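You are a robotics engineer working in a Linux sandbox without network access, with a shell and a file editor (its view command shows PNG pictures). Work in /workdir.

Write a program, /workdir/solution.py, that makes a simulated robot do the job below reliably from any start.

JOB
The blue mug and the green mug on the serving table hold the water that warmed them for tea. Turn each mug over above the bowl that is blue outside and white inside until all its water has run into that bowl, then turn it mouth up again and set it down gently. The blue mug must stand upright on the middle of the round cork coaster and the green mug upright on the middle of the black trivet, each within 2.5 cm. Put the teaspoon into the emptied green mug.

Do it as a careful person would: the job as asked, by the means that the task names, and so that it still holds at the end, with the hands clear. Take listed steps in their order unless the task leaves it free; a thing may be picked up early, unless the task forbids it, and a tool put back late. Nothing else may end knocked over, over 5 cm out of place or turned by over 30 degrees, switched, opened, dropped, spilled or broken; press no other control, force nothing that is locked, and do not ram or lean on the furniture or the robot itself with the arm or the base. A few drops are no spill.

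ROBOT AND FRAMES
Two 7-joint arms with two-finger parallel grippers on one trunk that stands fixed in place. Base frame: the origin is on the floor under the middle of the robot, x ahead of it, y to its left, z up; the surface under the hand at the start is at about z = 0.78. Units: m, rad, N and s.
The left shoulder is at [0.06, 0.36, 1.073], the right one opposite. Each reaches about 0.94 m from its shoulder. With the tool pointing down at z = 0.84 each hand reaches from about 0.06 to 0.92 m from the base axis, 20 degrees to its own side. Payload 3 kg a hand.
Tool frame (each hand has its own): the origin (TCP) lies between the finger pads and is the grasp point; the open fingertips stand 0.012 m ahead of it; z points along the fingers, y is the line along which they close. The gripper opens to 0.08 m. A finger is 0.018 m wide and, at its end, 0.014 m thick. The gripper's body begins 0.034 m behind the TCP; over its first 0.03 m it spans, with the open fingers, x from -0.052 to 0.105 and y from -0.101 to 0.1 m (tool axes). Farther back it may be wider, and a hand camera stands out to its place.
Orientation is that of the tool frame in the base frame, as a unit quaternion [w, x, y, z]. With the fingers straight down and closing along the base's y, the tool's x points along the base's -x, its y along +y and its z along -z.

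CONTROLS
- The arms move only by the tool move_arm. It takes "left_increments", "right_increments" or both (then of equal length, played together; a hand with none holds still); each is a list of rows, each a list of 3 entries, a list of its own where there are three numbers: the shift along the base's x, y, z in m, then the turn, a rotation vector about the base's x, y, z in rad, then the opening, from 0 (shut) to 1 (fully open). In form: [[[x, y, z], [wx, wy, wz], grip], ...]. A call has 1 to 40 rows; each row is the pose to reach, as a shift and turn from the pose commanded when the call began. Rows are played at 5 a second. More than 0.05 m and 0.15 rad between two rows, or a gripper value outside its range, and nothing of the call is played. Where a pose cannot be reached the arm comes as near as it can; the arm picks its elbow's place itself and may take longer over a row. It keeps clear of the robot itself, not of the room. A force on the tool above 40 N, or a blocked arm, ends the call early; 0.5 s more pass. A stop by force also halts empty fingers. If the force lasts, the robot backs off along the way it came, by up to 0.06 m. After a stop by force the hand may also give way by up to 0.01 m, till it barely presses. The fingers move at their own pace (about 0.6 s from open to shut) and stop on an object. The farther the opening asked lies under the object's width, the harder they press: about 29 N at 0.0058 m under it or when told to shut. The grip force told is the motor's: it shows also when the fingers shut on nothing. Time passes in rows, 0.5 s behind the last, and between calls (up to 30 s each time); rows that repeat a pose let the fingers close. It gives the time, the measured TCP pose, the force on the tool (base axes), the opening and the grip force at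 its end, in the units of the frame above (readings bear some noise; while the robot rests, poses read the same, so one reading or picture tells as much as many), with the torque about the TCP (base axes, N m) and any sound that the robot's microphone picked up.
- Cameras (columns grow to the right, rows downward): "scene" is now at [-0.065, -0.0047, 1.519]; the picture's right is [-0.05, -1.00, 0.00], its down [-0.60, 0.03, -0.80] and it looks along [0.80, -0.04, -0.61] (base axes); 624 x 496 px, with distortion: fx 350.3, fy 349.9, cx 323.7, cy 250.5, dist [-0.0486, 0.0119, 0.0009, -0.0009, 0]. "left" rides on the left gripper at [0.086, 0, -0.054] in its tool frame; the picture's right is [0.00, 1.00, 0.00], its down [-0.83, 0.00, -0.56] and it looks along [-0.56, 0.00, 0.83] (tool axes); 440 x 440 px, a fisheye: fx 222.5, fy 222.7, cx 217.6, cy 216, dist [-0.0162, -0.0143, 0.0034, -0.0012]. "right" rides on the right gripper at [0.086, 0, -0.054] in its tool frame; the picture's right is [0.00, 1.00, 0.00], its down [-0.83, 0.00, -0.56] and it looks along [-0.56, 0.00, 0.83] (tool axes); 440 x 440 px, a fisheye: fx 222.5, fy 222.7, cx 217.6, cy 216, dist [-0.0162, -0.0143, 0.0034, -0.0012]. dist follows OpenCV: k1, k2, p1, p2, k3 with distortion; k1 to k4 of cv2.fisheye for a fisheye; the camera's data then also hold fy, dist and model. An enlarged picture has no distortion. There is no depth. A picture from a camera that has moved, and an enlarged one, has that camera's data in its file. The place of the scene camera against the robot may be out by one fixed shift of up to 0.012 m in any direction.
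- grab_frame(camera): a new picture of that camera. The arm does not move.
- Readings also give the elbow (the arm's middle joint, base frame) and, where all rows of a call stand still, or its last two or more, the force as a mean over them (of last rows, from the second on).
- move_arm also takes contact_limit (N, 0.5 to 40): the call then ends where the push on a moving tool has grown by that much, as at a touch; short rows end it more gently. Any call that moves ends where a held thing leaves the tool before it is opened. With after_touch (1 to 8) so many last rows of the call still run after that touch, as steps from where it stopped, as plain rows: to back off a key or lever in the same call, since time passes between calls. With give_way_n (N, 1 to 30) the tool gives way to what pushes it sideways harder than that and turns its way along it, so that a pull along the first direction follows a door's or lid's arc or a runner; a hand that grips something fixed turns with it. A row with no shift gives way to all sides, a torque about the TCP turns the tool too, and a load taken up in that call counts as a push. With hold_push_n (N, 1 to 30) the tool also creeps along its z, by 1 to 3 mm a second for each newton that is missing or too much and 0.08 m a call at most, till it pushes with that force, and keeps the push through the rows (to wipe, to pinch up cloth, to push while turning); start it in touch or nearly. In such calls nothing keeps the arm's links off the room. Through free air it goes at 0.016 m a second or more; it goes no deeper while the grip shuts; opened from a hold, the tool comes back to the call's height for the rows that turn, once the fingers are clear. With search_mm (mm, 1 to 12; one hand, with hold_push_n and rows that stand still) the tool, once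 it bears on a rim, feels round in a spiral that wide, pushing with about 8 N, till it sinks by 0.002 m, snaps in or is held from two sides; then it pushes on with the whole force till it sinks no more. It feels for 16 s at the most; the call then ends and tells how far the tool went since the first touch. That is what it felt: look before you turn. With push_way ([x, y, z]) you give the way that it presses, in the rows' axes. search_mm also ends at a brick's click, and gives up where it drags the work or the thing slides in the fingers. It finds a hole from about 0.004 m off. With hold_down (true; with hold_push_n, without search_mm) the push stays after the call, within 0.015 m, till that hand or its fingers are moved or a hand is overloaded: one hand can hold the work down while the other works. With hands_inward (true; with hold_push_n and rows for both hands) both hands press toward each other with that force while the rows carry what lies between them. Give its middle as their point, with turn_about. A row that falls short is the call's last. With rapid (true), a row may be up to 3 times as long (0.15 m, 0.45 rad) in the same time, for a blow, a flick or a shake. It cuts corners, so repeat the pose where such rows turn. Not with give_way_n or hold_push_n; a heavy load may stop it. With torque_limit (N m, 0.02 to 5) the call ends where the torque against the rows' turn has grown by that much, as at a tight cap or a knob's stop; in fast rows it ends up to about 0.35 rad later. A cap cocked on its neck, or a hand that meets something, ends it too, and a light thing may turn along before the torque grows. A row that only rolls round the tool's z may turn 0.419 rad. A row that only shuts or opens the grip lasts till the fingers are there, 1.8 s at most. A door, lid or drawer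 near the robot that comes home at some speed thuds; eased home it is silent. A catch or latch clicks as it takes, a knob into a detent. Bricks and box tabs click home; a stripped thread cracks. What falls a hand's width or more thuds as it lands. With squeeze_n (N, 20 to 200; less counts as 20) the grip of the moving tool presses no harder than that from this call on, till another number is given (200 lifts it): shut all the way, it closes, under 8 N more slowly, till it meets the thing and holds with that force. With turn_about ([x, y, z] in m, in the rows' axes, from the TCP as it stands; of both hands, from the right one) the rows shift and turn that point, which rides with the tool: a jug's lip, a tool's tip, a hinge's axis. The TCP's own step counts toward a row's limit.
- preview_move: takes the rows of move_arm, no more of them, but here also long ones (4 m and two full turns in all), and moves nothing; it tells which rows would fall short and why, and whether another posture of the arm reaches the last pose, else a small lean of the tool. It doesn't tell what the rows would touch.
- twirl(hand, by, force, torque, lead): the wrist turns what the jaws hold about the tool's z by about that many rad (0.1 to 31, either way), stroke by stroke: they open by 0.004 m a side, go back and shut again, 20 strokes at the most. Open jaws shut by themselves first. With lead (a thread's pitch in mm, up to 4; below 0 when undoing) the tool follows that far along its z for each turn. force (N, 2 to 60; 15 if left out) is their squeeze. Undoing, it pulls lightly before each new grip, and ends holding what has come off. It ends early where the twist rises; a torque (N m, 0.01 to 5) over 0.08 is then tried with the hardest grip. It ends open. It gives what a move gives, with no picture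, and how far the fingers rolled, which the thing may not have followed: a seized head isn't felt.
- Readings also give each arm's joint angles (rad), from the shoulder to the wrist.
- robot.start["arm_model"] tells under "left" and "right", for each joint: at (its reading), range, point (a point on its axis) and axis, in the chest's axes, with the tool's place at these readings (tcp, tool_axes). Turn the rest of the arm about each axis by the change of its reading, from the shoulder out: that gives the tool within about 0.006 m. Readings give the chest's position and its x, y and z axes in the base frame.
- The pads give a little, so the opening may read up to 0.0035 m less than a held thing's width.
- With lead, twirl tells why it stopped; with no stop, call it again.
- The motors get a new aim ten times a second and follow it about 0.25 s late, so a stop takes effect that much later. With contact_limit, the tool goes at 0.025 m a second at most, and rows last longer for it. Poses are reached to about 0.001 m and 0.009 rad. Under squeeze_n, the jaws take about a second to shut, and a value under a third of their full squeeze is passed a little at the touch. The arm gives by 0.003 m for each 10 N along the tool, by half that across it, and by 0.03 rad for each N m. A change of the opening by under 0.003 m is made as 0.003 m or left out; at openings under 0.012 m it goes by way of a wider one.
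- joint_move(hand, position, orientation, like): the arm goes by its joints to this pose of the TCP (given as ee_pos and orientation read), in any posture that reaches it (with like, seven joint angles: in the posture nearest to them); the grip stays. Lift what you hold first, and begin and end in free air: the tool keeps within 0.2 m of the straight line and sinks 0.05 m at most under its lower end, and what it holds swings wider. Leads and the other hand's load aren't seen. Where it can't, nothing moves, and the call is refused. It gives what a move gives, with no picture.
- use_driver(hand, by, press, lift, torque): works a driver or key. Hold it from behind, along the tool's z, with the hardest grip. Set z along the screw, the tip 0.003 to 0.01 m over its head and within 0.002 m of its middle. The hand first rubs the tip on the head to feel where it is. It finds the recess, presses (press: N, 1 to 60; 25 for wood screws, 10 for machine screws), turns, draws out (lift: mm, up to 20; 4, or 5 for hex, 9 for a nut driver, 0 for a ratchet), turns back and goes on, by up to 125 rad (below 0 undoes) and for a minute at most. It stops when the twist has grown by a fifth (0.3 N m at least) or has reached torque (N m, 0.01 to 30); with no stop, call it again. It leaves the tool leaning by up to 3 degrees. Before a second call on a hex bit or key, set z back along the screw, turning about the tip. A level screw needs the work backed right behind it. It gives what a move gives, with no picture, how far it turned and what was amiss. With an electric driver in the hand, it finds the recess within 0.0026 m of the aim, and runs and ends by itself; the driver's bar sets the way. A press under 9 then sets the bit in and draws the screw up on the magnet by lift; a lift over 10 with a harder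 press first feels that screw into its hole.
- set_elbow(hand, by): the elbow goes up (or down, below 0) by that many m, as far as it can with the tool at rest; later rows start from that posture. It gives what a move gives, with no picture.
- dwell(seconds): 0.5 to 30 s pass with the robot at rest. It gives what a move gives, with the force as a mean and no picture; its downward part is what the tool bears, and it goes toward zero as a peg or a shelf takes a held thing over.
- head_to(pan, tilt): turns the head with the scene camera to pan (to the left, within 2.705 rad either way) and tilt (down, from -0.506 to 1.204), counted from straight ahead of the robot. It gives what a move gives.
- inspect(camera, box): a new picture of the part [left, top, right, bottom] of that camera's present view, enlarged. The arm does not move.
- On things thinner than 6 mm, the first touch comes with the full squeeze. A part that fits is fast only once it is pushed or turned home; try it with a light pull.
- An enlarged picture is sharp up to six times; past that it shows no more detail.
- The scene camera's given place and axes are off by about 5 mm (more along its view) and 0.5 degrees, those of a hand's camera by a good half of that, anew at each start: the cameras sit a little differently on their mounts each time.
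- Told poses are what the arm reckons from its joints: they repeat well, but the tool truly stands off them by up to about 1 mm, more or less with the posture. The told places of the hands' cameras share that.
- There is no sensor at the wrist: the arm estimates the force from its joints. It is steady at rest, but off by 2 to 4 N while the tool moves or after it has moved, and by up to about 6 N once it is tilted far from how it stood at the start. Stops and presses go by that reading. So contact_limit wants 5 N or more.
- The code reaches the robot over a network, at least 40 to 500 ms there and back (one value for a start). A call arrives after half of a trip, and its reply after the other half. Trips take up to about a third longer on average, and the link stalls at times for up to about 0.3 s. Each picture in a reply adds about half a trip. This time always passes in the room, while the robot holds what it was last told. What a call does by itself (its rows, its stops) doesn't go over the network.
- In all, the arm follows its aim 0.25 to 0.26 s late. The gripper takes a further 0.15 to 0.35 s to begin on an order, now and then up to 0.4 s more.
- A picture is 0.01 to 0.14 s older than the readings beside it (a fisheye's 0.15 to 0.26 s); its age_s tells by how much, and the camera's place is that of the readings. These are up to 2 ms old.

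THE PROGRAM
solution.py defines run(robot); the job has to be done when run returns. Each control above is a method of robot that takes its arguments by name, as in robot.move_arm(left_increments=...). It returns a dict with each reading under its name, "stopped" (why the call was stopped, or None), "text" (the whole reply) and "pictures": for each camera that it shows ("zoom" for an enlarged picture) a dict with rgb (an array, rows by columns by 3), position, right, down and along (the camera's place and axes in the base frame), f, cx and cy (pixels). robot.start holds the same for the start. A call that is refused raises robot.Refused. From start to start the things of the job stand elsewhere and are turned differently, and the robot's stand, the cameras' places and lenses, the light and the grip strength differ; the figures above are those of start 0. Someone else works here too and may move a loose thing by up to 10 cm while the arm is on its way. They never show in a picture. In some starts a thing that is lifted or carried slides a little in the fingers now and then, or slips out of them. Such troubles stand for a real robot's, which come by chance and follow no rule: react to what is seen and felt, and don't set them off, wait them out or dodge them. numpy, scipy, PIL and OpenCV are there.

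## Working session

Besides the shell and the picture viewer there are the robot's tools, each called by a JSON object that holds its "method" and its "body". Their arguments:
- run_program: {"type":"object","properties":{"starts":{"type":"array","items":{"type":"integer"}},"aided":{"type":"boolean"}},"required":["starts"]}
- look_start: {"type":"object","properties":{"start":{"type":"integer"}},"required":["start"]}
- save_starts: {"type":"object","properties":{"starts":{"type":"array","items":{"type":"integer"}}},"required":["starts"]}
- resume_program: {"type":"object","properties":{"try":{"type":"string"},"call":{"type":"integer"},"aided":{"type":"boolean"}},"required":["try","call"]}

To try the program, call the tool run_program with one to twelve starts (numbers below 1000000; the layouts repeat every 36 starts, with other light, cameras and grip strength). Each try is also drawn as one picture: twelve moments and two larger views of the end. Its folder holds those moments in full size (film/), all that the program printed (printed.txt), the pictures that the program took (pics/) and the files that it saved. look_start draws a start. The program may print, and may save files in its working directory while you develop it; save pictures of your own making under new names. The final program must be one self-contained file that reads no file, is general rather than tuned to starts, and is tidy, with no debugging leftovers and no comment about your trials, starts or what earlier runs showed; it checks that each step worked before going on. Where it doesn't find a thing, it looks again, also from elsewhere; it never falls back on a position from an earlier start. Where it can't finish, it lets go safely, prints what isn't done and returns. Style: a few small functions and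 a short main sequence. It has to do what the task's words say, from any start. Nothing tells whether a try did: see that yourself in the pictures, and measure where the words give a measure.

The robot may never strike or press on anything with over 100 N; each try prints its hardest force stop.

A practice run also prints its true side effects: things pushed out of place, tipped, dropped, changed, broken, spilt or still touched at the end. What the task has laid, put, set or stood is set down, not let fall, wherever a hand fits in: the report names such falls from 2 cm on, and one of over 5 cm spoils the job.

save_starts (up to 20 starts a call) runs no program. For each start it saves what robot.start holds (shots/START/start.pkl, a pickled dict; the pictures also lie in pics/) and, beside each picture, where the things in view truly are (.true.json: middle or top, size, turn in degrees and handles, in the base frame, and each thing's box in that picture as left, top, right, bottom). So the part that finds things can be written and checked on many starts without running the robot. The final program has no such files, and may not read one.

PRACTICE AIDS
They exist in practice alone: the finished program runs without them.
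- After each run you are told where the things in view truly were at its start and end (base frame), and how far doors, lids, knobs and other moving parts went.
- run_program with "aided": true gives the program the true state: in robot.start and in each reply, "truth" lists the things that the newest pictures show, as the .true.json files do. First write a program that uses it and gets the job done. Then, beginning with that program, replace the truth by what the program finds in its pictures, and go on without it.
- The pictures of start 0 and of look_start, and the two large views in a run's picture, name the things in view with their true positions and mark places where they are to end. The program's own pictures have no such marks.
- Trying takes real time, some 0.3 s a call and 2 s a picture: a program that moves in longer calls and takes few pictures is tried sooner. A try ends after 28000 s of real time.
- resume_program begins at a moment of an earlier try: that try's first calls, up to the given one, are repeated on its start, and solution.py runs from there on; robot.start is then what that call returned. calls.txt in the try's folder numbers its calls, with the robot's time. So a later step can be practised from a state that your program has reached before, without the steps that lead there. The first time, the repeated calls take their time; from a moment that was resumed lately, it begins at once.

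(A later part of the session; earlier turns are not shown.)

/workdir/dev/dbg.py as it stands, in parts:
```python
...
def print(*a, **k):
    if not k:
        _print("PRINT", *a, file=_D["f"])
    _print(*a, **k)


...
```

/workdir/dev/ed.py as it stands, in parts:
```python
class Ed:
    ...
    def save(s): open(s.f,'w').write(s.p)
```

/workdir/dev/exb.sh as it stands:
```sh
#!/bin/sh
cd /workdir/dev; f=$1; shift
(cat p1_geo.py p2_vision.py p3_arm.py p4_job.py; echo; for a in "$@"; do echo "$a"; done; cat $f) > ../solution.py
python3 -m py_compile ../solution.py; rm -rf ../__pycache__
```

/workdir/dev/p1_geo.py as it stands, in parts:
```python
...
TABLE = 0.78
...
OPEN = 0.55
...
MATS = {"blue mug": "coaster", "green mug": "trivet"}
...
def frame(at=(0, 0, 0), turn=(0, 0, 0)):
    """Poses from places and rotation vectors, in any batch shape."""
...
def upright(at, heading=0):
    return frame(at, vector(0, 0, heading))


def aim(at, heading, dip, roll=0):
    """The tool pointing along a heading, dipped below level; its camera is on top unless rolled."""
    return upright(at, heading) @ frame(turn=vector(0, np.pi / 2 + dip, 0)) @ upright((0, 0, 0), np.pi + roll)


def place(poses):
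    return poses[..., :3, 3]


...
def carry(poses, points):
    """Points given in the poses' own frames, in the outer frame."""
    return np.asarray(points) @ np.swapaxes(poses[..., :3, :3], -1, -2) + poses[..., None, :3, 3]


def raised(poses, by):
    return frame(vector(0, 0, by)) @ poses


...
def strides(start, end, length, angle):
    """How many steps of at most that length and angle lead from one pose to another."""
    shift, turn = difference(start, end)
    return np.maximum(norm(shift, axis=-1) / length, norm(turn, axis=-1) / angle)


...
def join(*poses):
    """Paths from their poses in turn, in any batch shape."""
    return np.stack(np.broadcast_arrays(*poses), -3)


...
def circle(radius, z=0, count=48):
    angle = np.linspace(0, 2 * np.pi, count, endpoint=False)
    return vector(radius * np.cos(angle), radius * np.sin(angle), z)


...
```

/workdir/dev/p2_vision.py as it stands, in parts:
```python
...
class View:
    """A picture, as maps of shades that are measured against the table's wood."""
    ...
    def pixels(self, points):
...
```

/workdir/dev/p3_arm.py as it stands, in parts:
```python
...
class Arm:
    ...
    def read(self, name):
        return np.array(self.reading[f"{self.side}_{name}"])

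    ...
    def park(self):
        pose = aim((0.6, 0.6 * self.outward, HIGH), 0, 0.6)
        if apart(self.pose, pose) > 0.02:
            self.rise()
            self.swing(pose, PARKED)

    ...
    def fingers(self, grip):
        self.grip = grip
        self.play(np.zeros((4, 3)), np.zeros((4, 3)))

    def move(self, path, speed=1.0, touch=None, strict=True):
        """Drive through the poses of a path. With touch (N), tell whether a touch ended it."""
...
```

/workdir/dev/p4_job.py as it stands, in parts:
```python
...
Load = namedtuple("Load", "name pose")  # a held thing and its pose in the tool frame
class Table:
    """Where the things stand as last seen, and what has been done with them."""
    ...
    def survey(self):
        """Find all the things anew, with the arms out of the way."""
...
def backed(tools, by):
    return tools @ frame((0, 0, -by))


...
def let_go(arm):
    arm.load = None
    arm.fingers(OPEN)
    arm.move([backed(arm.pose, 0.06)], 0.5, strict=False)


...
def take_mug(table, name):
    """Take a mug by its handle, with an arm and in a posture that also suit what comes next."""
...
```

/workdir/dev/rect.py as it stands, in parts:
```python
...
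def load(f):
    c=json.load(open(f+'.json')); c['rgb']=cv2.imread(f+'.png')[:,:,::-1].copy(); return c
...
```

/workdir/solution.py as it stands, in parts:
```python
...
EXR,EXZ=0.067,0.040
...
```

View /workdir/runs/024_start8/film.png

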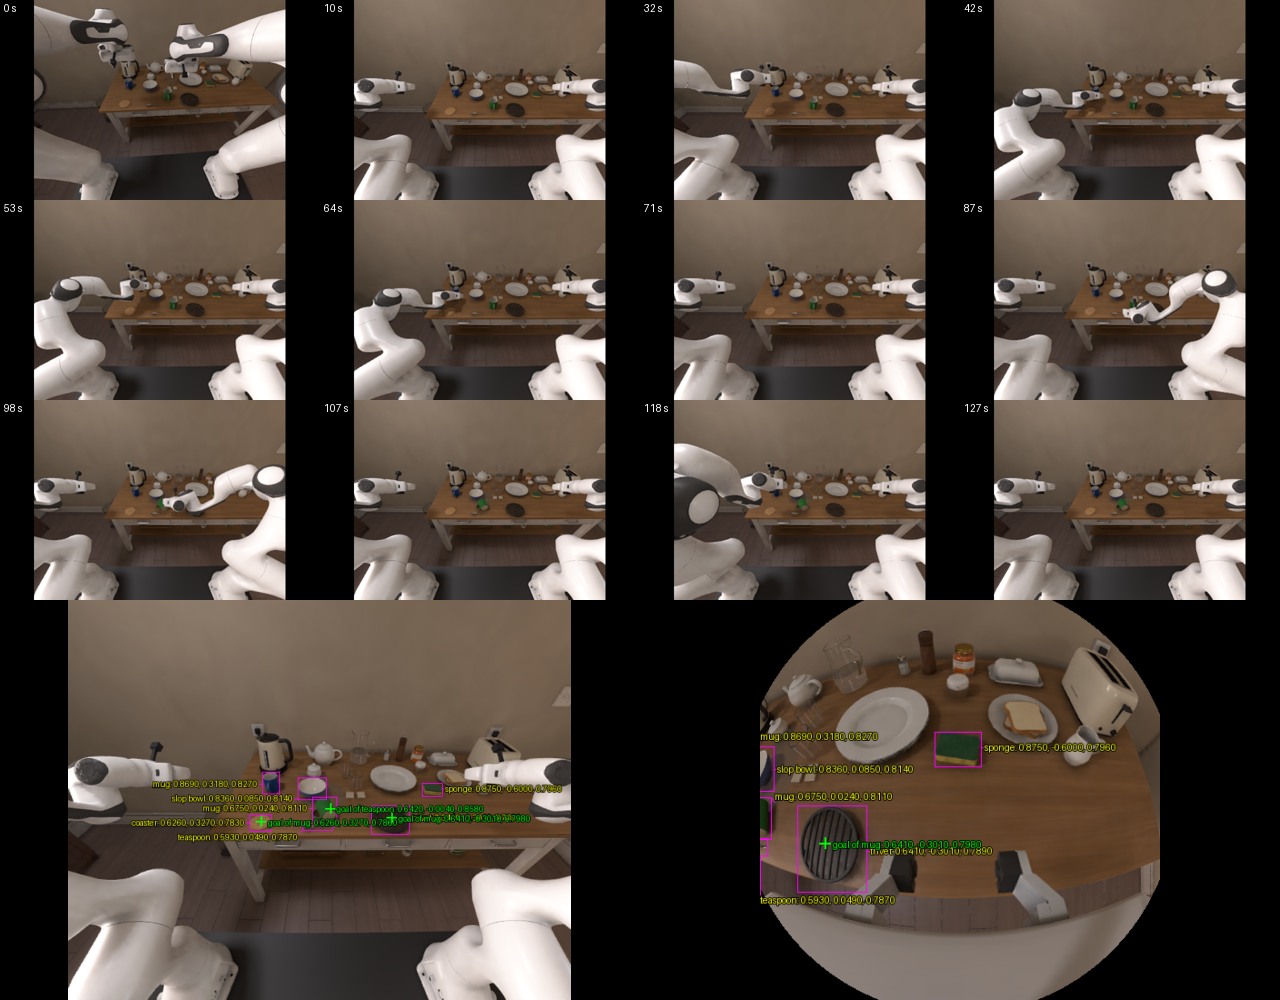

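```bash
cd /workdir/dev
cat > ex2.py <<'E'


# ---- experiment: which grasp tolerates sliding best?
np.set_printoptions(precision=0, suppress=True, linewidth=220)
BAR = np.array([-EXR, 0, EXZ])
def _mug(arm):
    r = arm.robot.grab_frame(camera=arm.side)
    ts = [t for t in r["truth"] if t["name"] == "mug"]
    return min(ts, key=lambda t: norm(np.array(t["centre"]) - place(arm.pose))) if ts else None
def _st(arm):
    t = _mug(arm)
    if not t: return "none"
    h = (np.array(t["handles"][0]) - place(arm.pose)) * 1e3
    return f"({h[0]:.0f},{h[2] - (55 - EXZ * 1e3):.0f},t{t['tilt']})"
def look_past_load(arm):
    pass
def pick_up(table, arm, name, grasp, widths, lift):
    home = None
    for i in range(14):
        t = _mug(arm)
        if not t or t["tilt"] > 5:
            print(name, "tipped"); break
        y = np.radians(t["yaw"]); way = np.array([np.cos(y), np.sin(y), 0])
        mug = upright((*(np.array(t["centre"]) - .0195 * way)[:2], TABLE), y + np.pi)
        home = mug if home is None else home
        if strides(mug, home, .1, .7) > 1:
            print(name, "too far"); break
        tool = mug @ grasp
        out = []
        try:
            arm.move([backed(tool, 0.03), tool], 0.5)
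            arm.fingers(0); arm.load = Load(name, inv(grasp))
            arm.move([raised(tool, lift)], 0.4); out.append(_st(arm))
            arm.move([frame((-0.03, -0.08 * arm.outward, 0)) @ raised(tool, lift)], 0.7)
            arm.move([raised(home @ grasp, lift)], 0.7); out.append(_st(arm))
            arm.move([raised(home @ grasp, 0.03)], 0.7)
            arm.move([raised(home @ grasp, -0.003)], 0.15, touch=5)
        except Trouble as e:
            out.append(f"LOST z{place(arm.pose)[2] - place(tool)[2]:.3f} " + str(arm.reading["stopped"])[:20] + _st(arm))
        print(name[0], i, *out)
        let_go(arm)
def run(robot):
    table = Table(robot)
    table.survey()
    for name in MATS:
        try:
            take_mug(table, name)
        except Trouble as e:
            print(e)
        for arm in table.arms: arm.park()
E
sh exb.sh ex2.py "EXR,EXZ=0.067,0.040"
```

```text
(no output)
```

{"method": "run_program", "body": {"starts": [2,8,11,14], "aided": true}}

```text
start 2: the program ran to its end; ended at 600 s after 351 calls; force stops 0; side effects: none; picture: runs/025_start2/film.png
truly, at the start (base frame, m): mug middle [0.788, 0.176, 0.827], turned 180.0 degrees; slop bowl middle [0.901, -0.116, 0.814], turned -92.0 degrees; coaster top [0.66, 0.198, 0.786], turned 176.0 degrees; mug middle [0.665, -0.276, 0.827], turned 180.0 degrees; trivet top [0.676, -0.521, 0.798], turned -176.0 degrees; teaspoon middle [0.649, -0.152, 0.787], turned -100.0 degrees; coaster middle [0.66, 0.198, 0.783], turned 176.0 degrees
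truly, at the end (base frame, m): mug middle [0.789, 0.175, 0.827], turned -180.0 degrees; slop bowl middle [0.901, -0.116, 0.814], turned -92.0 degrees; coaster top [0.66, 0.198, 0.786], turned 176.0 degrees; mug middle [0.664, -0.276, 0.827], turned 180.0 degrees; trivet top [0.676, -0.521, 0.798], turned -176.0 degrees; teaspoon middle [0.649, -0.152, 0.787], turned -100.0 degrees; trivet middle [0.676, -0.521, 0.789], turned -176.0 degrees; sponge middle [0.925, -0.7, 0.796]
truly, parts that move: left serving table drawer slides from 0 (shut) to 340 (open) mm: 0 at the start, 0 to 0 on the way, 0 at the end; kettle switch turns from 0 (shut) to 14 (open) degrees: 0 at the start, 0 to 0 on the way, 0 at the end; kettle lid turns from 0 (shut) to 82 (open) degrees: -0 at the start, -0 to -0 on the way, -0 at the end; middle serving table drawer slides from 0 (shut) to 340 (open) mm: 0 at the start, 0 to 0 on the way, 0 at the end
b 0 (-6,-0,t1) (-6,0,t1)
b 1 (-6,-0,t0) (-6,1,t2)
b 2 (-6,-0,t0) (-6,0,t0)
b 3 (-5,1,t4) (-5,0,t7)
b 4 (-6,-0,t1) (-7,0,t0)
b 5 (-12,-33,t3) (-12,-32,t3)
b 6 (-7,1,t1) (-6,0,t0)
b 7 (-5,0,t0) (-5,-0,t0)
b 8 (-6,0,t1) (-7,0,t1)
b 9 (-6,1,t1) (-6,1,t0)
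b 10 (-6,1,t1) (-6,1,t0)
b 11 (-13,-30,t4) (-14,-30,t4)
b 12 (-6,0,t5) (-5,1,t8)
b 13 (-6,1,t0) (-6,0,t0)
g 0 (-6,0,t1) (-6,0,t0)
g 1 (-6,0,t0) (-6,0,t0)
g 2 (-7,1,t1) (-7,1,t0)
g 3 (-6,0,t0) (-6,0,t0)
g 4 (-7,1,t0) (-8,0,t0)
g 5 (-6,0,t1) (-7,-0,t1)
g 6 (-13,-33,t4) (-12,-32,t4)
g 7 (-6,1,t0) (-6,1,t0)
g 8 (-6,1,t3) (-6,-0,t2)
g 9 (-6,1,t0) (-5,1,t0)
g 10 (-6,1,t1) (-7,1,t0)
g 11 (-6,0,t0) (-6,0,t0)
g 12 (-5,0,t1) (-6,1,t0)
g 13 (-6,0,t1) (-5,-0,t0)

start 8: the program ran to its end; ended at 662 s after 351 calls; force stops 0; side effects: none; picture: runs/025_start8/film.png
truly, at the start (base frame, m): mug middle [0.868, 0.318, 0.827], turned 180.0 degrees; slop bowl middle [0.836, 0.085, 0.814], turned -35.0 degrees; coaster top [0.626, 0.327, 0.786], turned 26.0 degrees; mug middle [0.666, -0.091, 0.827], turned 180.0 degrees; trivet top [0.641, -0.301, 0.798], turned -5.0 degrees; teaspoon middle [0.593, 0.049, 0.787], turned 95.0 degrees; trivet middle [0.641, -0.301, 0.789], turned -5.0 degrees; coaster middle [0.626, 0.327, 0.783], turned 26.0 degrees
truly, at the end (base frame, m): mug middle [0.86, 0.317, 0.827], turned -180.0 degrees; slop bowl middle [0.836, 0.085, 0.814], turned -35.0 degrees; coaster top [0.626, 0.327, 0.786], turned 26.0 degrees; mug middle [0.649, -0.091, 0.827], turned -180.0 degrees; trivet top [0.641, -0.301, 0.798], turned -5.0 degrees; teaspoon middle [0.593, 0.049, 0.787], turned 95.0 degrees; sponge middle [0.875, -0.6, 0.796]; coaster middle [0.626, 0.327, 0.783], turned 26.0 degrees; trivet middle [0.641, -0.301, 0.789], turned -5.0 degrees
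truly, parts that move: kettle switch turns from 0 (shut) to 14 (open) degrees: 0 at the start, 0 to 0 on the way, 0 at the end; kettle lid turns from 0 (shut) to 82 (open) degrees: -0 at the start, -0 to -0 on the way, -0 at the end; left serving table drawer slides from 0 (shut) to 340 (open) mm: 0 at the start, 0 to 0 on the way, 0 at the end; middle serving table drawer slides from 0 (shut) to 340 (open) mm: 0 at the start, 0 to 0 on the way, 0 at the end
b 0 (-6,1,t1) (-5,0,t1)
b 1 (-5,-0,t0) (-6,0,t0)
b 2 (-5,0,t0) (-5,0,t0)
b 3 (-6,1,t0) (-6,0,t0)
b 4 (-6,1,t0) (-5,1,t0)
b 5 (-5,1,t1) (-6,1,t0)
b 6 (-5,1,t3) (-6,1,t3)
b 7 (-13,-34,t4) (-13,-33,t4)
b 8 (-6,1,t1) (-6,1,t0)
b 9 (-6,-0,t0) (-6,0,t3)
b 10 (-13,-33,t9) (-13,-33,t9)
b 11 (-6,1,t0) (-6,1,t0)
b 12 (-6,-0,t0) (-6,1,t0)
b 13 (-5,1,t0) (-2,2,t12)
g 0 (-7,1,t0) (-7,1,t0)
g 1 (-6,1,t0) (-6,1,t0)
g 2 (-5,1,t3) (-5,1,t4)
g 3 (-5,0,t0) (-5,1,t0)
g 4 (-5,0,t3) (-6,1,t3)
g 5 (-7,0,t0) (-6,0,t0)
g 6 (-5,1,t0) (-6,1,t0)
g 7 (-5,1,t0) (-5,1,t1)
g 8 (-6,-0,t0) (-6,0,t0)
g 9 (-6,-1,t1) (-6,-0,t0)
g 10 (-6,0,t0) (-5,0,t1)
g 11 (-6,1,t0) (-6,0,t1)
g 12 (-2,1,t12) (-1,1,t13)
g 13 (-6,1,t0) (7,3,t30)

start 11: the program ran to its end; ended at 606 s after 351 calls; force stops 0; side effects: none; picture: runs/025_start11/film.png
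truly, at the start (base frame, m): mug middle [0.921, 0.131, 0.827], turned 180.0 degrees; slop bowl middle [0.75, 0.205, 0.814], turned -23.0 degrees; coaster top [0.736, 0.4, 0.786], turned -88.0 degrees; mug middle [0.681, -0.176, 0.827], turned 180.0 degrees; trivet top [0.643, -0.429, 0.798], turned 175.0 degrees; teaspoon middle [0.758, 0.036, 0.787], turned 4.0 degrees
truly, at the end (base frame, m): mug middle [0.907, 0.131, 0.827], turned -180.0 degrees; slop bowl middle [0.747, 0.2, 0.814], turned -12.0 degrees; coaster top [0.736, 0.4, 0.786], turned -88.0 degrees; mug middle [0.681, -0.176, 0.827], turned 180.0 degrees; trivet top [0.643, -0.429, 0.798], turned 175.0 degrees; teaspoon middle [0.758, 0.036, 0.787], turned 4.0 degrees; trivet middle [0.643, -0.429, 0.789], turned 175.0 degrees; coaster middle [0.736, 0.4, 0.783], turned -88.0 degrees; sponge middle [0.875, -0.65, 0.796]
truly, parts that move: left serving table drawer slides from 0 (shut) to 340 (open) mm: 0 at the start, 0 to 0 on the way, 0 at the end; kettle switch turns from 0 (shut) to 14 (open) degrees: 0 at the start, 0 to 0 on the way, 0 at the end; kettle lid turns from 0 (shut) to 82 (open) degrees: -0 at the start, -0 to -0 on the way, -0 at the end; middle serving table drawer slides from 0 (shut) to 340 (open) mm: 0 at the start, 0 to 0 on the way, 0 at the end
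b 0 (-1,-1,t17) (-1,-1,t16)
b 1 (-2,-3,t17) (-2,-3,t17)
b 2 (-2,-3,t14) (-2,-3,t15)
b 3 (-2,-2,t14) (-2,-3,t15)
b 4 (-1,-3,t14) (-2,-2,t15)
b 5 (-1,-2,t16) (-1,-2,t17)
b 6 (-3,-3,t14) (-2,-2,t15)
b 7 (-1,-3,t16) (-2,-3,t17)
b 8 (-1,-2,t14) (-1,-2,t15)
b 9 (-2,-3,t14) (-2,-3,t15)
b 10 (-2,-3,t14) (-2,-2,t15)
b 11 (-4,-3,t13) (-3,-3,t14)
b 12 (-1,-2,t17) (-0,-2,t16)
b 13 (-2,-3,t16) (-2,-3,t17)
g 0 (-7,0,t1) (-6,1,t1)
g 1 (-6,1,t0) (-6,1,t1)
g 2 (-6,0,t0) (-7,1,t0)
g 3 (-6,0,t1) (-6,1,t1)
g 4 (-5,1,t0) (-5,1,t0)
g 5 (-6,-0,t0) (-7,-1,t0)
g 6 (-6,-0,t1) (-6,-1,t0)
g 7 (-7,-0,t0) (-7,-0,t0)
g 8 (-6,1,t0) (-5,-0,t0)
g 9 (-7,1,t0) (-7,-0,t0)
g 10 (-5,1,t0) (-6,1,t0)
g 11 (-6,1,t1) (-6,1,t0)
g 12 (-6,0,t0) (-7,1,t0)
g 13 (-7,0,t1) (-7,0,t1)

start 14: the program ran to its end; ended at 117 s after 48 calls; force stops 1, the hardest at 40 N; side effects: mug tipped; mug tipped; spilled 43 ml or g; something was spilt; picture: runs/025_start14/film.png
truly, at the start (base frame, m): mug middle [0.784, 0.3, 0.827], turned 180.0 degrees; slop bowl middle [0.88, 0.125, 0.814], turned 97.0 degrees; coaster top [0.71, 0.455, 0.786], turned -84.0 degrees; mug middle [0.646, -0.197, 0.827], turned 180.0 degrees; trivet top [0.616, -0.372, 0.798], turned 91.0 degrees; teaspoon middle [0.711, -0.076, 0.787], turned 62.0 degrees; trivet middle [0.616, -0.372, 0.789], turned 91.0 degrees; coaster middle [0.71, 0.455, 0.783], turned -84.0 degrees
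truly, at the end (base frame, m): mug middle [0.773, 0.192, 0.811], turned -92.0 degrees; slop bowl middle [0.88, 0.125, 0.814], turned 97.0 degrees; coaster top [0.71, 0.455, 0.786], turned -84.0 degrees; mug middle [0.601, -0.187, 0.848], turned 172.0 degrees; trivet top [0.616, -0.372, 0.798], turned 91.0 degrees; teaspoon middle [0.711, -0.076, 0.787], turned 62.0 degrees; coaster middle [0.71, 0.455, 0.783], turned -84.0 degrees; trivet middle [0.616, -0.372, 0.789], turned 91.0 degrees; sponge middle [0.875, -0.6, 0.796]
truly, parts that move: left serving table drawer slides from 0 (shut) to 340 (open) mm: 0 at the start, 0 to 0 on the way, 0 at the end; kettle switch turns from 0 (shut) to 14 (open) degrees: 0 at the start, 0 to 0 on the way, 0 at the end; kettle lid turns from 0 (shut) to 82 (open) degrees: -0 at the start, -0 to -0 on the way, -0 at the end; middle serving table drawer slides from 0 (shut) to 340 (open) mm: 0 at the start, 0 to 0 on the way, 0 at the end
b 0 (-5,0,t0) (-6,1,t0)
b 1 LOST z0.094 stopped in row 10 (l(43,-117,t89)
blue mug tipped
g 0 (-22,-31,t53) (-21,-31,t53) LOST z0.090 stopped in row 4 (ri(-23,-29,t51)
green mug tipped
```

```bash
cd /workdir; for r in 013_start1 013_start2 014_start1 014_start2; do echo == $r; cut -c1-130 runs/$r/printed.txt | head -32; done
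```

```text
== 013_start1
52 81 35 up op 0.0201 40:12 [-11.3   0.2  -3.8]
58 79 35 up op 0.0175 40:12 [-11.5   0.1  -3.5]
63 77 35 up op 0.0139 40:1 40:1 40:1 24:13 [-12.4   0.2  -3.7]
67 73 35 up op 0.0129 40:1 40:1 40:1 19:8 [-8.5  0.5  0.5]
70 68 35 up op 0.0139 40:1 40:1 40:1 24:3 25:3 24:3 20:8 [-8.2  0.6  1.6]
71 62 35 up op 0.0139 40:1 40:1 40:1 24:1 24:2 24:5 [-4.2  0.5  1.6]
72 57 35 up op 0.0139 40:1 40:1 40:1 24:1 24:1 24:1 21:1 [-0.7  0.6 -0. ]
71 50 35 up op 0.0139 40:1 40:1 40:1 24:1 24:1 24:1 20:8 [-6.5  0.5  4.9]
51 77 35 up op 0.0215 40:11 [-10.2   0.   -3.3]
56 75 35 up op 0.0205 40:12 [-11.1   0.2  -4.9]
61 73.5 35 up op 0.0139 40:1 40:1 40:1 24:1 24:1 24:1 20:1 [-0.1 -0.1 -0.7]
64 70 35 up op 0.0139 40:1 40:1 40:1 24:3 24:3 24:3 20:4 [-4.2  0.6  0.4]
66 67 35 up op 0.0139 40:1 40:1 40:1 23:1 24:1 24:2 20:5 [-4.4  0.5  0.7]
67 61 35 up op 0.0139 40:0 40:1 40:1 24:0 24:0 24:0 20:11 [-10.8  -0.    2.6]
68 56 35 up op 0.0139 40:1 40:1 41:1 24:0 24:1 24:1 20:12 [-11.8   0.3   2.6]
67 50 35 up op 0.0139 40:1 40:1 40:1 24:3 24:3 24:3 20:7 [-4.8  0.1  4.5]
== 013_start2
71 50 35 side op 0.0139 40:0 40:0 40:0 24:1 24:1 24:1 19:0 [0.2 0.1 0.1]
72 57 35 side op 0.0 31:153 [-140.4   60.9    6.8]
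67 50 35 side op 0.0139 40:1 40:1 40:1 24:1 24:1 24:1 20:1 [0.7 0.3 0.3]
68 56 35 side op 0.0139 40:1 40:1 40:1 24:1 24:1 24:1 20:1 [-0.5  0.3 -0.1]
67 61 35 side op 0.0139 40:1 40:1 40:1 24:1 24:1 24:1 20:1 [ 0.3 -0.3 -0.8]
66 67 35 side op 0.014 40:1 40:1 40:1 24:1 25:1 24:1 21:3 [ 0.1 -2.8  0.8]
64 70 35 side op 0.0138 39:1 41:1 40:1 25:1 24:1 24:1 20:1 [-0.1  0.9  0.1]
61 73.5 35 side op 0.014 40:3 40:3 40:3 24:4 24:4 24:4 20:4 [-3.7 -0.3  0.3]
56 75 35 side op 0.0 31:36 [-29.5  -0.1 -21.2]
== 014_start1
ENDED the arm has no room for that
69 54 35 op 0.0139 F 24.8 1 0 1 3
72 54 35 op 0.0139 F 24.6 0 1 1 1
72 57 26 op 0.0139 F 23.9 1 1 1 1
72 57 48 op 0.0139 F 24.0 1 1 0 [-3.3  0.2  1.6]
66 57 48 op 0.0139 F 24.3 1 1 1 1
69 60 60 op 0.0139 F 23.8 1 1 1 [-3.9 -0.6  3.7]
63 57 35 op 0.0139 F 24.3 [-10.6   0.5   4.1] [-14.4   0.    4.8] [-14.1  -0.5   4.7] [-17.3  -0.4   4.6]
== 014_start2
69 57 35 op 0.0139 F 39.9 1 1 1 1
69 57 35 op 0.0139 F 40.1 1 1 1 2
72 57 35 op 0.0139 F 40.2 1 1 1 0
72 57 35 op 0.0139 F 24.4 1 2 2 [-2.8  1.5  0.9]
74 54 35 op 0.0139 F 23.8 1 [-141.4  115.1   49.4] stopped in row 10 (left hand): the held thing left the tool;[729.6 175.8 964.1]
ENDED the arm has no room for that
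```

```bash
cd /workdir/dev && cat > ex3.py <<'E'


# ---- experiment: which grasp tolerates sliding best?
def _mug(arm):
    r = arm.robot.grab_frame(camera=arm.side)
    ts = [t for t in r["truth"] if t["name"] == "mug"]
    return min(ts, key=lambda t: norm(np.array(t["centre"]) - place(arm.pose))) if ts else None
def look_past_load(arm):
    pass
OUT = open("ex.txt", "w")
def pick_up(table, arm, name, grasp, widths, lift):
    home, dip = None, np.degrees(np.arcsin(-grasp[2, 2]))
    for i in range(COUNT):
        r, z = GRASPS[(i + int(abs(place(arm.pose)[0]) * 1e4) * 0) % len(GRASPS)]
        grasp[:3, 3] = -r / 1e3, 0, z / 1e3
        if i == 0 or odd:
            t = _mug(arm)
            if not t or t["tilt"] > 5:
                print(name, "tipped", i); break
            y = np.radians(t["yaw"]); way = np.array([np.cos(y), np.sin(y), 0])
            mug = upright((*(np.array(t["centre"]) - .0195 * way)[:2], TABLE), y + np.pi)
            home = mug if home is None else home
            if strides(mug, home, .1, .7) > 1:
                print(name, "too far", i); break
        tool, odd, lost = mug @ grasp, i % 4 == 3, ""
        try:
            arm.move([backed(tool, 0.02), tool] if i == 0 or norm(place(arm.pose) - place(tool)) > .03 else [tool], 0.6)
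            arm.fingers(0); arm.load = Load(name, inv(grasp))
            force = arm.read("gripper_force")
            arm.move([raised(tool, lift)], 0.4)
        except Trouble as e:
            lost = f"LOST z{place(arm.pose)[2] - place(tool)[2]:.3f}"
        t = _mug(arm)
        if not t: break
        h = (np.array(t["handles"][0]) - place(arm.pose)) * 1e3
        print(name[0], i, r, z, f"{dip:.0f} {force:.0f} {h[0]:.0f} {h[2] - (55 - z):.0f} {t['tilt']} {arm.read('opening')}", lost, file=OUT, flush=True)
        odd |= bool(lost) or t["tilt"] > 2 or abs(h[2] - (55 - z)) > 3
        try:
            if not lost:
                back = place(home)[:2] - place(mug)[:2]
                mug = frame((*back, 0)) @ mug
                level = frame((*back, TABLE + .0005 - t["foot_top_z"][0])) @ arm.pose
                if t["tilt"] > 5:
                    level = level @ frame(turn=(0, np.radians(t["tilt"]), 0)) ; level = raised(level, .012)
                    arm.move([level], 0.8); t = _mug(arm)
                    arm.move([raised(level, TABLE + .0005 - t["foot_top_z"][0])], 0.4)
                else:
                    arm.move([level], 0.8)
        except Trouble as e:
            print(e)
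        arm.load = None
        arm.fingers(OPEN)
        if odd: let_go(arm)
    let_go(arm)
def run(robot):
    table = Table(robot)
    table.survey()
    for name in MATS:
        try:
            take_mug(table, name)
        except Trouble as e:
            print(e)
        for arm in table.arms: arm.park()
E
python3 - <<'E'
import sys; sys.argv=['x']
exec(open('/workdir/dev/p1_geo.py').read())
a=aim((0,0,0),0,.6)@frame(turn=(0,.1,0)); print(np.arcsin(-a[2,2]))
E
sh exb.sh ex3.py "COUNT,GRASPS=30,[(69,63),(70,55),(65,68)]"
```

```text
0.5000000000000001
```

{"method": "run_program", "body": {"starts": [2,5,8,14,17,20,23,26], "aided": true}}

```text
start 2: the program ran to its end; ended at 420 s after 240 calls; force stops 0; side effects: mug tipped; mug tipped; spilled 59 ml or g; mug was dropped, not set down; mug was dropped, not set down; something was spilt; picture: runs/026_start2/film.png
truly, at the start (base frame, m): mug middle [0.788, 0.176, 0.827], turned 180.0 degrees; slop bowl middle [0.901, -0.116, 0.814], turned -92.0 degrees; coaster top [0.66, 0.198, 0.786], turned 176.0 degrees; mug middle [0.665, -0.276, 0.827], turned 180.0 degrees; trivet top [0.676, -0.521, 0.798], turned -176.0 degrees; teaspoon middle [0.649, -0.152, 0.787], turned -100.0 degrees; coaster middle [0.66, 0.198, 0.783], turned 176.0 degrees
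truly, at the end (base frame, m): mug middle [0.716, 0.181, 0.826], turned -179.0 degrees; slop bowl middle [0.901, -0.116, 0.814], turned -92.0 degrees; coaster top [0.638, 0.198, 0.786], turned 176.0 degrees; mug middle [0.589, -0.634, 0.031], turned -99.0 degrees; trivet top [0.676, -0.521, 0.798], turned -176.0 degrees; teaspoon middle [0.649, -0.152, 0.787], turned -100.0 degrees; trivet middle [0.676, -0.521, 0.789], turned -176.0 degrees; sponge middle [0.925, -0.7, 0.796]
truly, parts that move: left serving table drawer slides from 0 (shut) to 340 (open) mm: 0 at the start, 0 to 0 on the way, 0 at the end; kettle switch turns from 0 (shut) to 14 (open) degrees: 0 at the start, 0 to 0 on the way, 0 at the end; kettle lid turns from 0 (shut) to 82 (open) degrees: -0 at the start, -0 to -0 on the way, -0 at the end; middle serving table drawer slides from 0 (shut) to 340 (open) mm: 0 at the start, 0 to 0 on the way, 0 at the end
the left arm was stopped: stopped in row 7 (left hand): the arm was blocked (hand on something outside); the commanded pose is now the measured one
blue mug tipped 20
the right arm falls short
green mug tipped 11

start 5: the program ran to its end; ended at 988 s after 449 calls; force stops 0; side effects: none; picture: runs/026_start5/film.png
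truly, at the start (base frame, m): mug middle [0.955, 0.405, 0.827], turned 180.0 degrees; slop bowl middle [0.694, 0.195, 0.814], turned -113.0 degrees; coaster top [0.719, 0.41, 0.786], turned -166.0 degrees; mug middle [0.629, -0.132, 0.827], turned 180.0 degrees; trivet top [0.646, -0.401, 0.798], turned 39.0 degrees; teaspoon middle [0.712, 0.035, 0.787], turned 0.0 degrees; trivet middle [0.646, -0.401, 0.789], turned 39.0 degrees; tea bag middle [0.834, -0.234, 0.784]; tea bag middle [0.833, -0.172, 0.784]
truly, at the end (base frame, m): mug middle [0.954, 0.403, 0.827], turned -178.0 degrees; slop bowl middle [0.694, 0.195, 0.814], turned -113.0 degrees; coaster top [0.719, 0.41, 0.786], turned -166.0 degrees; mug middle [0.626, -0.126, 0.827], turned 162.0 degrees; trivet top [0.646, -0.401, 0.798], turned 39.0 degrees; teaspoon middle [0.712, 0.035, 0.787], turned 0.0 degrees; trivet middle [0.646, -0.401, 0.789], turned 39.0 degrees; coaster middle [0.719, 0.41, 0.783], turned -166.0 degrees; sponge middle [0.875, -0.65, 0.796]
truly, parts that move: kettle lid turns from 0 (shut) to 82 (open) degrees: -0 at the start, -0 to -0 on the way, -0 at the end; kettle switch turns from 0 (shut) to 14 (open) degrees: 0 at the start, 0 to 0 on the way, 0 at the end; left serving table drawer slides from 0 (shut) to 340 (open) mm: 0 at the start, 0 to 0 on the way, 0 at the end; middle serving table drawer slides from 0 (shut) to 340 (open) mm: 0 at the start, 0 to 0 on the way, 0 at the end

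start 8: the program ran to its end; ended at 716 s after 420 calls; force stops 0; side effects: mug was let fall 4 cm into its place; picture: runs/026_start8/film.png
truly, at the start (base frame, m): mug middle [0.868, 0.318, 0.827], turned 180.0 degrees; slop bowl middle [0.836, 0.085, 0.814], turned -35.0 degrees; coaster top [0.626, 0.327, 0.786], turned 26.0 degrees; mug middle [0.666, -0.091, 0.827], turned 180.0 degrees; trivet top [0.641, -0.301, 0.798], turned -5.0 degrees; teaspoon middle [0.593, 0.049, 0.787], turned 95.0 degrees; trivet middle [0.641, -0.301, 0.789], turned -5.0 degrees; coaster middle [0.626, 0.327, 0.783], turned 26.0 degrees
truly, at the end (base frame, m): mug middle [0.869, 0.318, 0.827], turned -179.0 degrees; slop bowl middle [0.836, 0.085, 0.814], turned -35.0 degrees; coaster top [0.626, 0.327, 0.786], turned 26.0 degrees; mug middle [0.667, -0.098, 0.827], turned -163.0 degrees; trivet top [0.641, -0.301, 0.798], turned -5.0 degrees; teaspoon middle [0.593, 0.049, 0.787], turned 95.0 degrees; sponge middle [0.875, -0.6, 0.796]; coaster middle [0.626, 0.327, 0.783], turned 26.0 degrees; trivet middle [0.641, -0.301, 0.789], turned -5.0 degrees
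truly, parts that move: kettle switch turns from 0 (shut) to 14 (open) degrees: 0 at the start, 0 to 0 on the way, 0 at the end; kettle lid turns from 0 (shut) to 82 (open) degrees: -0 at the start, -0 to -0 on the way, -0 at the end; left serving table drawer slides from 0 (shut) to 340 (open) mm: 0 at the start, 0 to 0 on the way, 0 at the end; middle serving table drawer slides from 0 (shut) to 340 (open) mm: 0 at the start, 0 to 0 on the way, 0 at the end
the left arm falls short

start 14: the program ran to its end; ended at 720 s after 379 calls; force stops 0; side effects: mug tipped; spilled 43 ml or g; something was spilt; picture: runs/026_start14/film.png
truly, at the start (base frame, m): mug middle [0.784, 0.3, 0.827], turned 180.0 degrees; slop bowl middle [0.88, 0.125, 0.814], turned 97.0 degrees; coaster top [0.71, 0.455, 0.786], turned -84.0 degrees; mug middle [0.646, -0.197, 0.827], turned 180.0 degrees; trivet top [0.616, -0.372, 0.798], turned 91.0 degrees; teaspoon middle [0.711, -0.076, 0.787], turned 62.0 degrees; trivet middle [0.616, -0.372, 0.789], turned 91.0 degrees; coaster middle [0.71, 0.455, 0.783], turned -84.0 degrees
truly, at the end (base frame, m): mug middle [0.631, 0.345, 0.811], turned -132.0 degrees; slop bowl middle [0.88, 0.125, 0.814], turned 97.0 degrees; coaster top [0.71, 0.455, 0.786], turned -84.0 degrees; mug middle [0.639, -0.195, 0.827], turned 170.0 degrees; trivet top [0.616, -0.372, 0.798], turned 91.0 degrees; teaspoon middle [0.711, -0.076, 0.787], turned 62.0 degrees; coaster middle [0.71, 0.455, 0.783], turned -84.0 degrees; trivet middle [0.616, -0.372, 0.789], turned 91.0 degrees; sponge middle [0.875, -0.6, 0.796]
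truly, parts that move: left serving table drawer slides from 0 (shut) to 340 (open) mm: 0 at the start, 0 to 0 on the way, 0 at the end; kettle switch turns from 0 (shut) to 14 (open) degrees: 0 at the start, 0 to 0 on the way, 0 at the end; kettle lid turns from 0 (shut) to 82 (open) degrees: -0 at the start, -0 to -0 on the way, -0 at the end; middle serving table drawer slides from 0 (shut) to 340 (open) mm: 0 at the start, 0 to 0 on the way, 0 at the end
blue mug tipped 8

start 17: the program ran to its end; ended at 1000 s after 519 calls; force stops 0; side effects: none; picture: runs/026_start17/film.png
truly, at the start (base frame, m): mug middle [0.931, 0.268, 0.827], turned 180.0 degrees; slop bowl middle [0.848, -0.005, 0.814], turned -34.0 degrees; coaster top [0.67, 0.171, 0.786], turned -174.0 degrees; mug middle [0.787, -0.194, 0.827], turned 180.0 degrees; trivet top [0.689, -0.476, 0.798], turned 51.0 degrees; teaspoon middle [0.63, 0.023, 0.787], turned 81.0 degrees; coaster middle [0.67, 0.171, 0.783], turned -174.0 degrees
truly, at the end (base frame, m): mug middle [0.924, 0.268, 0.827], turned 179.0 degrees; slop bowl middle [0.848, -0.005, 0.814], turned -34.0 degrees; coaster top [0.67, 0.171, 0.786], turned -174.0 degrees; mug middle [0.784, -0.193, 0.827], turned 178.0 degrees; trivet top [0.689, -0.476, 0.798], turned 51.0 degrees; teaspoon middle [0.63, 0.023, 0.787], turned 81.0 degrees; trivet middle [0.689, -0.476, 0.789], turned 51.0 degrees; sponge middle [0.925, -0.7, 0.796]
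truly, parts that move: kettle switch turns from 0 (shut) to 14 (open) degrees: 0 at the start, 0 to 0 on the way, 0 at the end; kettle lid turns from 0 (shut) to 82 (open) degrees: -0 at the start, -0 to -0 on the way, -0 at the end; left serving table drawer slides from 0 (shut) to 340 (open) mm: 0 at the start, 0 to 0 on the way, 0 at the end; middle serving table drawer slides from 0 (shut) to 340 (open) mm: 0 at the start, 0 to 0 on the way, 0 at the end

start 20: the program ran to its end; ended at 765 s after 423 calls; force stops 0; side effects: none; picture: runs/026_start20/film.png
truly, at the start (base frame, m): mug middle [0.844, 0.461, 0.827], turned 180.0 degrees; slop bowl middle [0.882, 0.054, 0.814], turned 159.0 degrees; coaster top [0.722, 0.318, 0.786], turned 126.0 degrees; mug middle [0.729, -0.093, 0.827], turned 180.0 degrees; trivet top [0.712, -0.27, 0.798], turned 68.0 degrees; teaspoon middle [0.671, -0.014, 0.787], turned -176.0 degrees
truly, at the end (base frame, m): mug middle [0.842, 0.462, 0.827], turned 177.0 degrees; slop bowl middle [0.882, 0.054, 0.814], turned 159.0 degrees; coaster top [0.722, 0.318, 0.786], turned 126.0 degrees; mug middle [0.727, -0.094, 0.827], turned -179.0 degrees; trivet top [0.712, -0.27, 0.798], turned 68.0 degrees; teaspoon middle [0.671, -0.014, 0.787], turned -176.0 degrees; coaster middle [0.722, 0.318, 0.783], turned 126.0 degrees; sponge middle [0.925, -0.6, 0.796]
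truly, parts that move: kettle switch turns from 0 (shut) to 14 (open) degrees: 0 at the start, 0 to 0 on the way, 0 at the end; left serving table drawer slides from 0 (shut) to 340 (open) mm: 0 at the start, 0 to 0 on the way, 0 at the end; kettle lid turns from 0 (shut) to 82 (open) degrees: -0 at the start, -0 to -0 on the way, -0 at the end; middle serving table drawer slides from 0 (shut) to 340 (open) mm: 0 at the start, 0 to 0 on the way, 0 at the end

start 23: the program ran to its end; ended at 238 s after 127 calls; force stops 0; side effects: mug tipped; mug tipped; spilled 80 ml or g; something was spilt; picture: runs/026_start23/film.png
truly, at the start (base frame, m): mug middle [0.876, 0.395, 0.827], turned 180.0 degrees; slop bowl middle [0.916, 0.067, 0.814], turned -109.0 degrees; coaster top [0.65, 0.288, 0.786], turned -166.0 degrees; mug middle [0.746, -0.221, 0.827], turned 180.0 degrees; trivet top [0.692, -0.406, 0.798], turned 158.0 degrees; teaspoon middle [0.726, -0.125, 0.787], turned 173.0 degrees; coaster middle [0.65, 0.288, 0.783], turned -166.0 degrees; trivet middle [0.692, -0.406, 0.789], turned 158.0 degrees
truly, at the end (base frame, m): mug middle [0.778, 0.455, 0.811], turned -136.0 degrees; slop bowl middle [0.916, 0.067, 0.814], turned -109.0 degrees; coaster top [0.65, 0.288, 0.786], turned -166.0 degrees; mug middle [0.662, -0.116, 0.816], turned 142.0 degrees; trivet top [0.692, -0.406, 0.798], turned 158.0 degrees; teaspoon middle [0.731, -0.112, 0.789], turned 175.0 degrees; trivet middle [0.692, -0.406, 0.789], turned 158.0 degrees; coaster middle [0.65, 0.288, 0.783], turned -166.0 degrees; sponge middle [0.925, -0.65, 0.796]
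truly, parts that move: kettle switch turns from 0 (shut) to 14 (open) degrees: 0 at the start, 0 to 0 on the way, 0 at the end; left serving table drawer slides from 0 (shut) to 340 (open) mm: 0 at the start, 0 to 0 on the way, 0 at the end; kettle lid turns from 0 (shut) to 82 (open) degrees: -0 at the start, -0 to -0 on the way, -0 at the end; middle serving table drawer slides from 0 (shut) to 340 (open) mm: 0 at the start, 0 to 0 on the way, 0 at the end
the left arm falls short
blue mug tipped 14
green mug tipped 1

start 26: the program ran to its end; ended at 882 s after 423 calls; force stops 0; side effects: none; picture: runs/026_start26/film.png
truly, at the start (base frame, m): mug middle [0.877, 0.305, 0.827], turned 180.0 degrees; slop bowl middle [0.955, 0.091, 0.814], turned 131.0 degrees; coaster top [0.701, 0.282, 0.786], turned -161.0 degrees; mug middle [0.777, 0.053, 0.827], turned 180.0 degrees; trivet top [0.773, -0.29, 0.798], turned -105.0 degrees; teaspoon middle [0.682, 0.039, 0.787], turned 96.0 degrees; coaster middle [0.701, 0.282, 0.783], turned -161.0 degrees
truly, at the end (base frame, m): mug middle [0.876, 0.306, 0.827], turned 178.0 degrees; slop bowl middle [0.955, 0.091, 0.814], turned 131.0 degrees; coaster top [0.701, 0.282, 0.786], turned -161.0 degrees; mug middle [0.776, 0.053, 0.827], turned 175.0 degrees; trivet top [0.773, -0.29, 0.798], turned -105.0 degrees; teaspoon middle [0.682, 0.039, 0.787], turned 96.0 degrees; coaster middle [0.701, 0.282, 0.783], turned -161.0 degrees
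truly, parts that move: left serving table drawer slides from 0 (shut) to 340 (open) mm: 0 at the start, 0 to 0 on the way, 0 at the end; kettle switch turns from 0 (shut) to 14 (open) degrees: 0 at the start, 0 to 0 on the way, 0 at the end; kettle lid turns from 0 (shut) to 82 (open) degrees: -0 at the start, -0 to -0 on the way, -0 at the end
```

```bash
cd /workdir; cat > dev/ev.py <<'E'
import sys,glob,collections
n=collections.Counter(); ev=collections.defaultdict(list)
for run in sys.argv[1:]:
  for f in sorted(glob.glob(f'/workdir/runs/{run}_start*/ex.txt')):
    s=f.split('start')[1].split('/')[0]
    for l in open(f):
        w=l.split(); k=(w[2],w[3]); n[k]+=1
        if len(w)>10 or abs(int(w[7]))>4 or int(w[8])>4: ev[k].append(f"s{s}{w[0]}{w[1]} dip{w[4]} F{w[5]} dx{w[6]} dz{w[7]} t{w[8]} {' '.join(w[9:])}")
for k in n:
    print(k,n[k],'lifts'); print('  '+'\n  '.join(ev[k]))
E
python3 dev/ev.py 026
```

```text
('69', '63') 130 lifts
  s14b0 dip39 F24 dx-26 dz-77 t0 0.0 LOST z0.077
  s14b3 dip39 F24 dx-6 dz1 t7 0.0139
  s14b6 dip39 F24 dx-26 dz-78 t0 0.0 LOST z0.078
  s14g0 dip34 F24 dx-6 dz1 t14 0.0139
  s14g3 dip34 F24 dx-5 dz1 t11 0.0139
  s14g6 dip34 F24 dx-6 dz1 t10 0.0139
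  s14g9 dip34 F24 dx-6 dz0 t17 0.0134
  s14g12 dip34 F24 dx-7 dz1 t9 0.0139
  s14g15 dip34 F24 dx-5 dz1 t9 0.0139
  s14g18 dip34 F24 dx-6 dz0 t11 0.0139
  s14g21 dip34 F24 dx-5 dz2 t10 0.0139
  s14g24 dip34 F24 dx-6 dz1 t11 0.0139
  s14g27 dip34 F24 dx-7 dz1 t13 0.0139
  s17b3 dip33 F24 dx-5 dz-0 t5 0.0141
  s17g3 dip33 F24 dx-10 dz0 t7 0.0141
  s17g6 dip33 F24 dx-5 dz0 t6 0.0141
  s17g9 dip33 F24 dx-6 dz1 t9 0.0141
  s17g15 dip33 F24 dx-5 dz1 t9 0.0141
  s17g18 dip33 F24 dx-5 dz1 t6 0.0141
  s17g27 dip33 F24 dx-6 dz-0 t9 0.0141
  s23b3 dip38 F28 dx-28 dz-9 t43 0.014
  s23g0 dip34 F28 dx-39 dz-55 t48 0.0 LOST z0.104
  s5g15 dip34 F29 dx-10 dz2 t10 0.0138
  s5g27 dip34 F30 dx-8 dz1 t5 0.0139
  s8b12 dip36 F34 dx-5 dz0 t5 0.0139
  s8b18 dip36 F34 dx-20 dz-57 t0 0.0 LOST z0.057
  s8g3 dip27 F34 dx-54 dz-107 t0 0.0 LOST z0.107
  s8g6 dip27 F34 dx19 dz-14 t0 0.0445 LOST z0.014
  s8g9 dip27 F34 dx29 dz-21 t0 0.0445 LOST z0.021
  s8g12 dip27 F34 dx20 dz-16 t0 0.0445 LOST z0.016
  s8g15 dip27 F34 dx22 dz-20 t0 0.0439 LOST z0.020
  s8g18 dip27 F34 dx29 dz-22 t0 0.0439 LOST z0.022
  s8g21 dip27 F34 dx30 dz-22 t0 0.0439 LOST z0.022
  s8g24 dip27 F34 dx27 dz-20 t0 0.0439 LOST z0.020
  s8g27 dip27 F34 dx6 dz-7 t0 0.0439 LOST z0.007
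('70', '55') 129 lifts
  s14b7 dip39 F24 dx-112 dz-144 t89 0.0 LOST z0.096
  s17b13 dip33 F24 dx-6 dz0 t12 0.0141
  s17g13 dip33 F24 dx-5 dz0 t8 0.0141
  s17g25 dip33 F24 dx-5 dz1 t7 0.0141
  s2b16 dip33 F41 dx-18 dz3 t53 0.0139
  s2b19 dip33 F40 dx-68 dz-127 t38 0.0 LOST z0.092
  s2g1 dip43 F40 dx-26 dz-77 t0 0.0 LOST z0.077
  s2g10 dip43 F40 dx-24 dz-22 t32 0.0139
  s23b13 dip38 F28 dx-89 dz-133 t87 0.0 LOST z0.095
  s5b1 dip34 F29 dx-41 dz-90 t0 0.0 LOST z0.090
  s5b7 dip34 F29 dx-6 dz1 t11 0.0138
  s5b10 dip34 F29 dx-36 dz-87 t0 0.0 LOST z0.087
  s5g4 dip34 F29 dx-20 dz-10 t39 0.0141
  s5g19 dip34 F29 dx-6 dz1 t9 0.0138
  s5g22 dip34 F29 dx-5 dz-0 t10 0.0138
  s8b4 dip36 F35 dx-19 dz-12 t34 0.0141
  s8b28 dip36 F34 dx-24 dz-70 t0 0.0 LOST z0.070
  s8g4 dip27 F34 dx11 dz-14 t0 0.0445 LOST z0.014
  s8g7 dip27 F34 dx34 dz-25 t0 0.0445 LOST z0.025
  s8g10 dip27 F34 dx36 dz-25 t0 0.0445 LOST z0.025
  s8g13 dip27 F34 dx38 dz-27 t0 0.0445 LOST z0.027
  s8g16 dip27 F34 dx44 dz-35 t0 0.0439 LOST z0.035
  s8g19 dip27 F34 dx46 dz-34 t0 0.0439 LOST z0.034
  s8g22 dip27 F34 dx46 dz-34 t0 0.0439 LOST z0.033
  s8g25 dip27 F34 dx43 dz-32 t0 0.0439 LOST z0.032
  s8g28 dip27 F34 dx26 dz-19 t0 0.0439 LOST z0.019
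('65', '68') 125 lifts
  s14b5 dip39 F24 dx-10 dz1 t7 0.0139
  s14g2 dip34 F24 dx-12 dz2 t12 0.0139
  s14g5 dip34 F24 dx-11 dz1 t7 0.0139
  s14g8 dip34 F24 dx-11 dz2 t11 0.0139
  s14g11 dip34 F24 dx-20 dz8 t45 0.0141
  s14g14 dip34 F24 dx-10 dz0 t6 0.0139
  s14g17 dip34 F24 dx-10 dz1 t7 0.0139
  s14g20 dip34 F24 dx-11 dz2 t10 0.0139
  s14g23 dip34 F24 dx-11 dz2 t10 0.0139
  s14g26 dip34 F24 dx-11 dz2 t9 0.0139
  s14g29 dip34 F24 dx-15 dz3 t17 0.0139
  s17b2 dip33 F23 dx-11 dz1 t6 0.0141
  s17b29 dip33 F24 dx-10 dz1 t5 0.0141
  s17g20 dip33 F24 dx-10 dz1 t7 0.0141
  s17g23 dip33 F24 dx-11 dz1 t5 0.0141
  s17g26 dip33 F24 dx-10 dz0 t6 0.0141
  s17g29 dip33 F24 dx-11 dz2 t8 0.0141
  s2b17 dip33 F40 dx-4 dz7 t2 0.0138
  s5b17 dip34 F29 dx-32 dz-68 t0 0.0 LOST z0.068
  s5b26 dip34 F29 dx-17 dz2 t9 0.0134
  s5g11 dip34 F29 dx-43 dz-76 t0 0.0 LOST z0.076
  s8g5 dip27 F34 dx17 dz-12 t0 0.0445 LOST z0.012
  s8g8 dip27 F34 dx15 dz-12 t0 0.0445 LOST z0.012
  s8g11 dip27 F34 dx15 dz-12 t0 0.0445 LOST z0.012
  s8g14 dip27 F34 dx-1 dz-6 t4 0.0139
  s8g17 dip27 F34 dx28 dz-19 t0 0.0439 LOST z0.018
  s8g20 dip27 F34 dx28 dz-19 t0 0.0439 LOST z0.019
  s8g23 dip27 F34 dx9 dz-10 t0 0.0439 LOST z0.010
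  s8g26 dip27 F34 dx0 dz-5 t5 0.0139
```

```bash
cd /workdir
ls runs/025_start8/pics | sed -n 14,22p; cat runs/025_start8/pics/020_left.json 2>/dev/null | head -c 900; cat > dev/hv.py <<'E'
import pickle,sys
exec(''.join(open('/workdir/dev/'+f).read() for f in ['p1_geo.py','p2_vision.py','p3_arm.py','p4_job.py']))
from PIL import Image, ImageDraw
ims=[]
for a in sys.argv[1:]:
    run,n=a.split(':')
    for e in pickle.load(open(f'/workdir/runs/{run}/log.pkl','rb')):
        if e[0]==int(n):
            _,_,name,tool,before,new,truth,(cam,pic)=e
            v=View(pic); im=Image.fromarray(pic['rgb']).resize((660,660)); d=ImageDraw.Draw(im)
            for P,c in((before,'yellow'),(new,'red')):
                for p in v.pixels(carry(tool@P,circle(.0395,.095,60)))*1.5: d.ellipse([p[0]-1,p[1]-1,p[0]+1,p[1]+1],fill=c)
            ims.append(im)
W=Image.new('RGB',(660*min(len(ims),2),660*((len(ims)+1)//2)))
for i,im in enumerate(ims): W.paste(im,(660*(i%2),660*(i//2)))
W.save('/workdir/dev/hv.png')
E
python3 dev/hv.py 023_start11:16 023_start11:109 023_start5:166 023_start5:94
```

```text
008_zoom.png
012_left.json
012_left.png
018_left.json
018_left.png
021_left.json
021_left.png
028_left.json
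028_left.png
```

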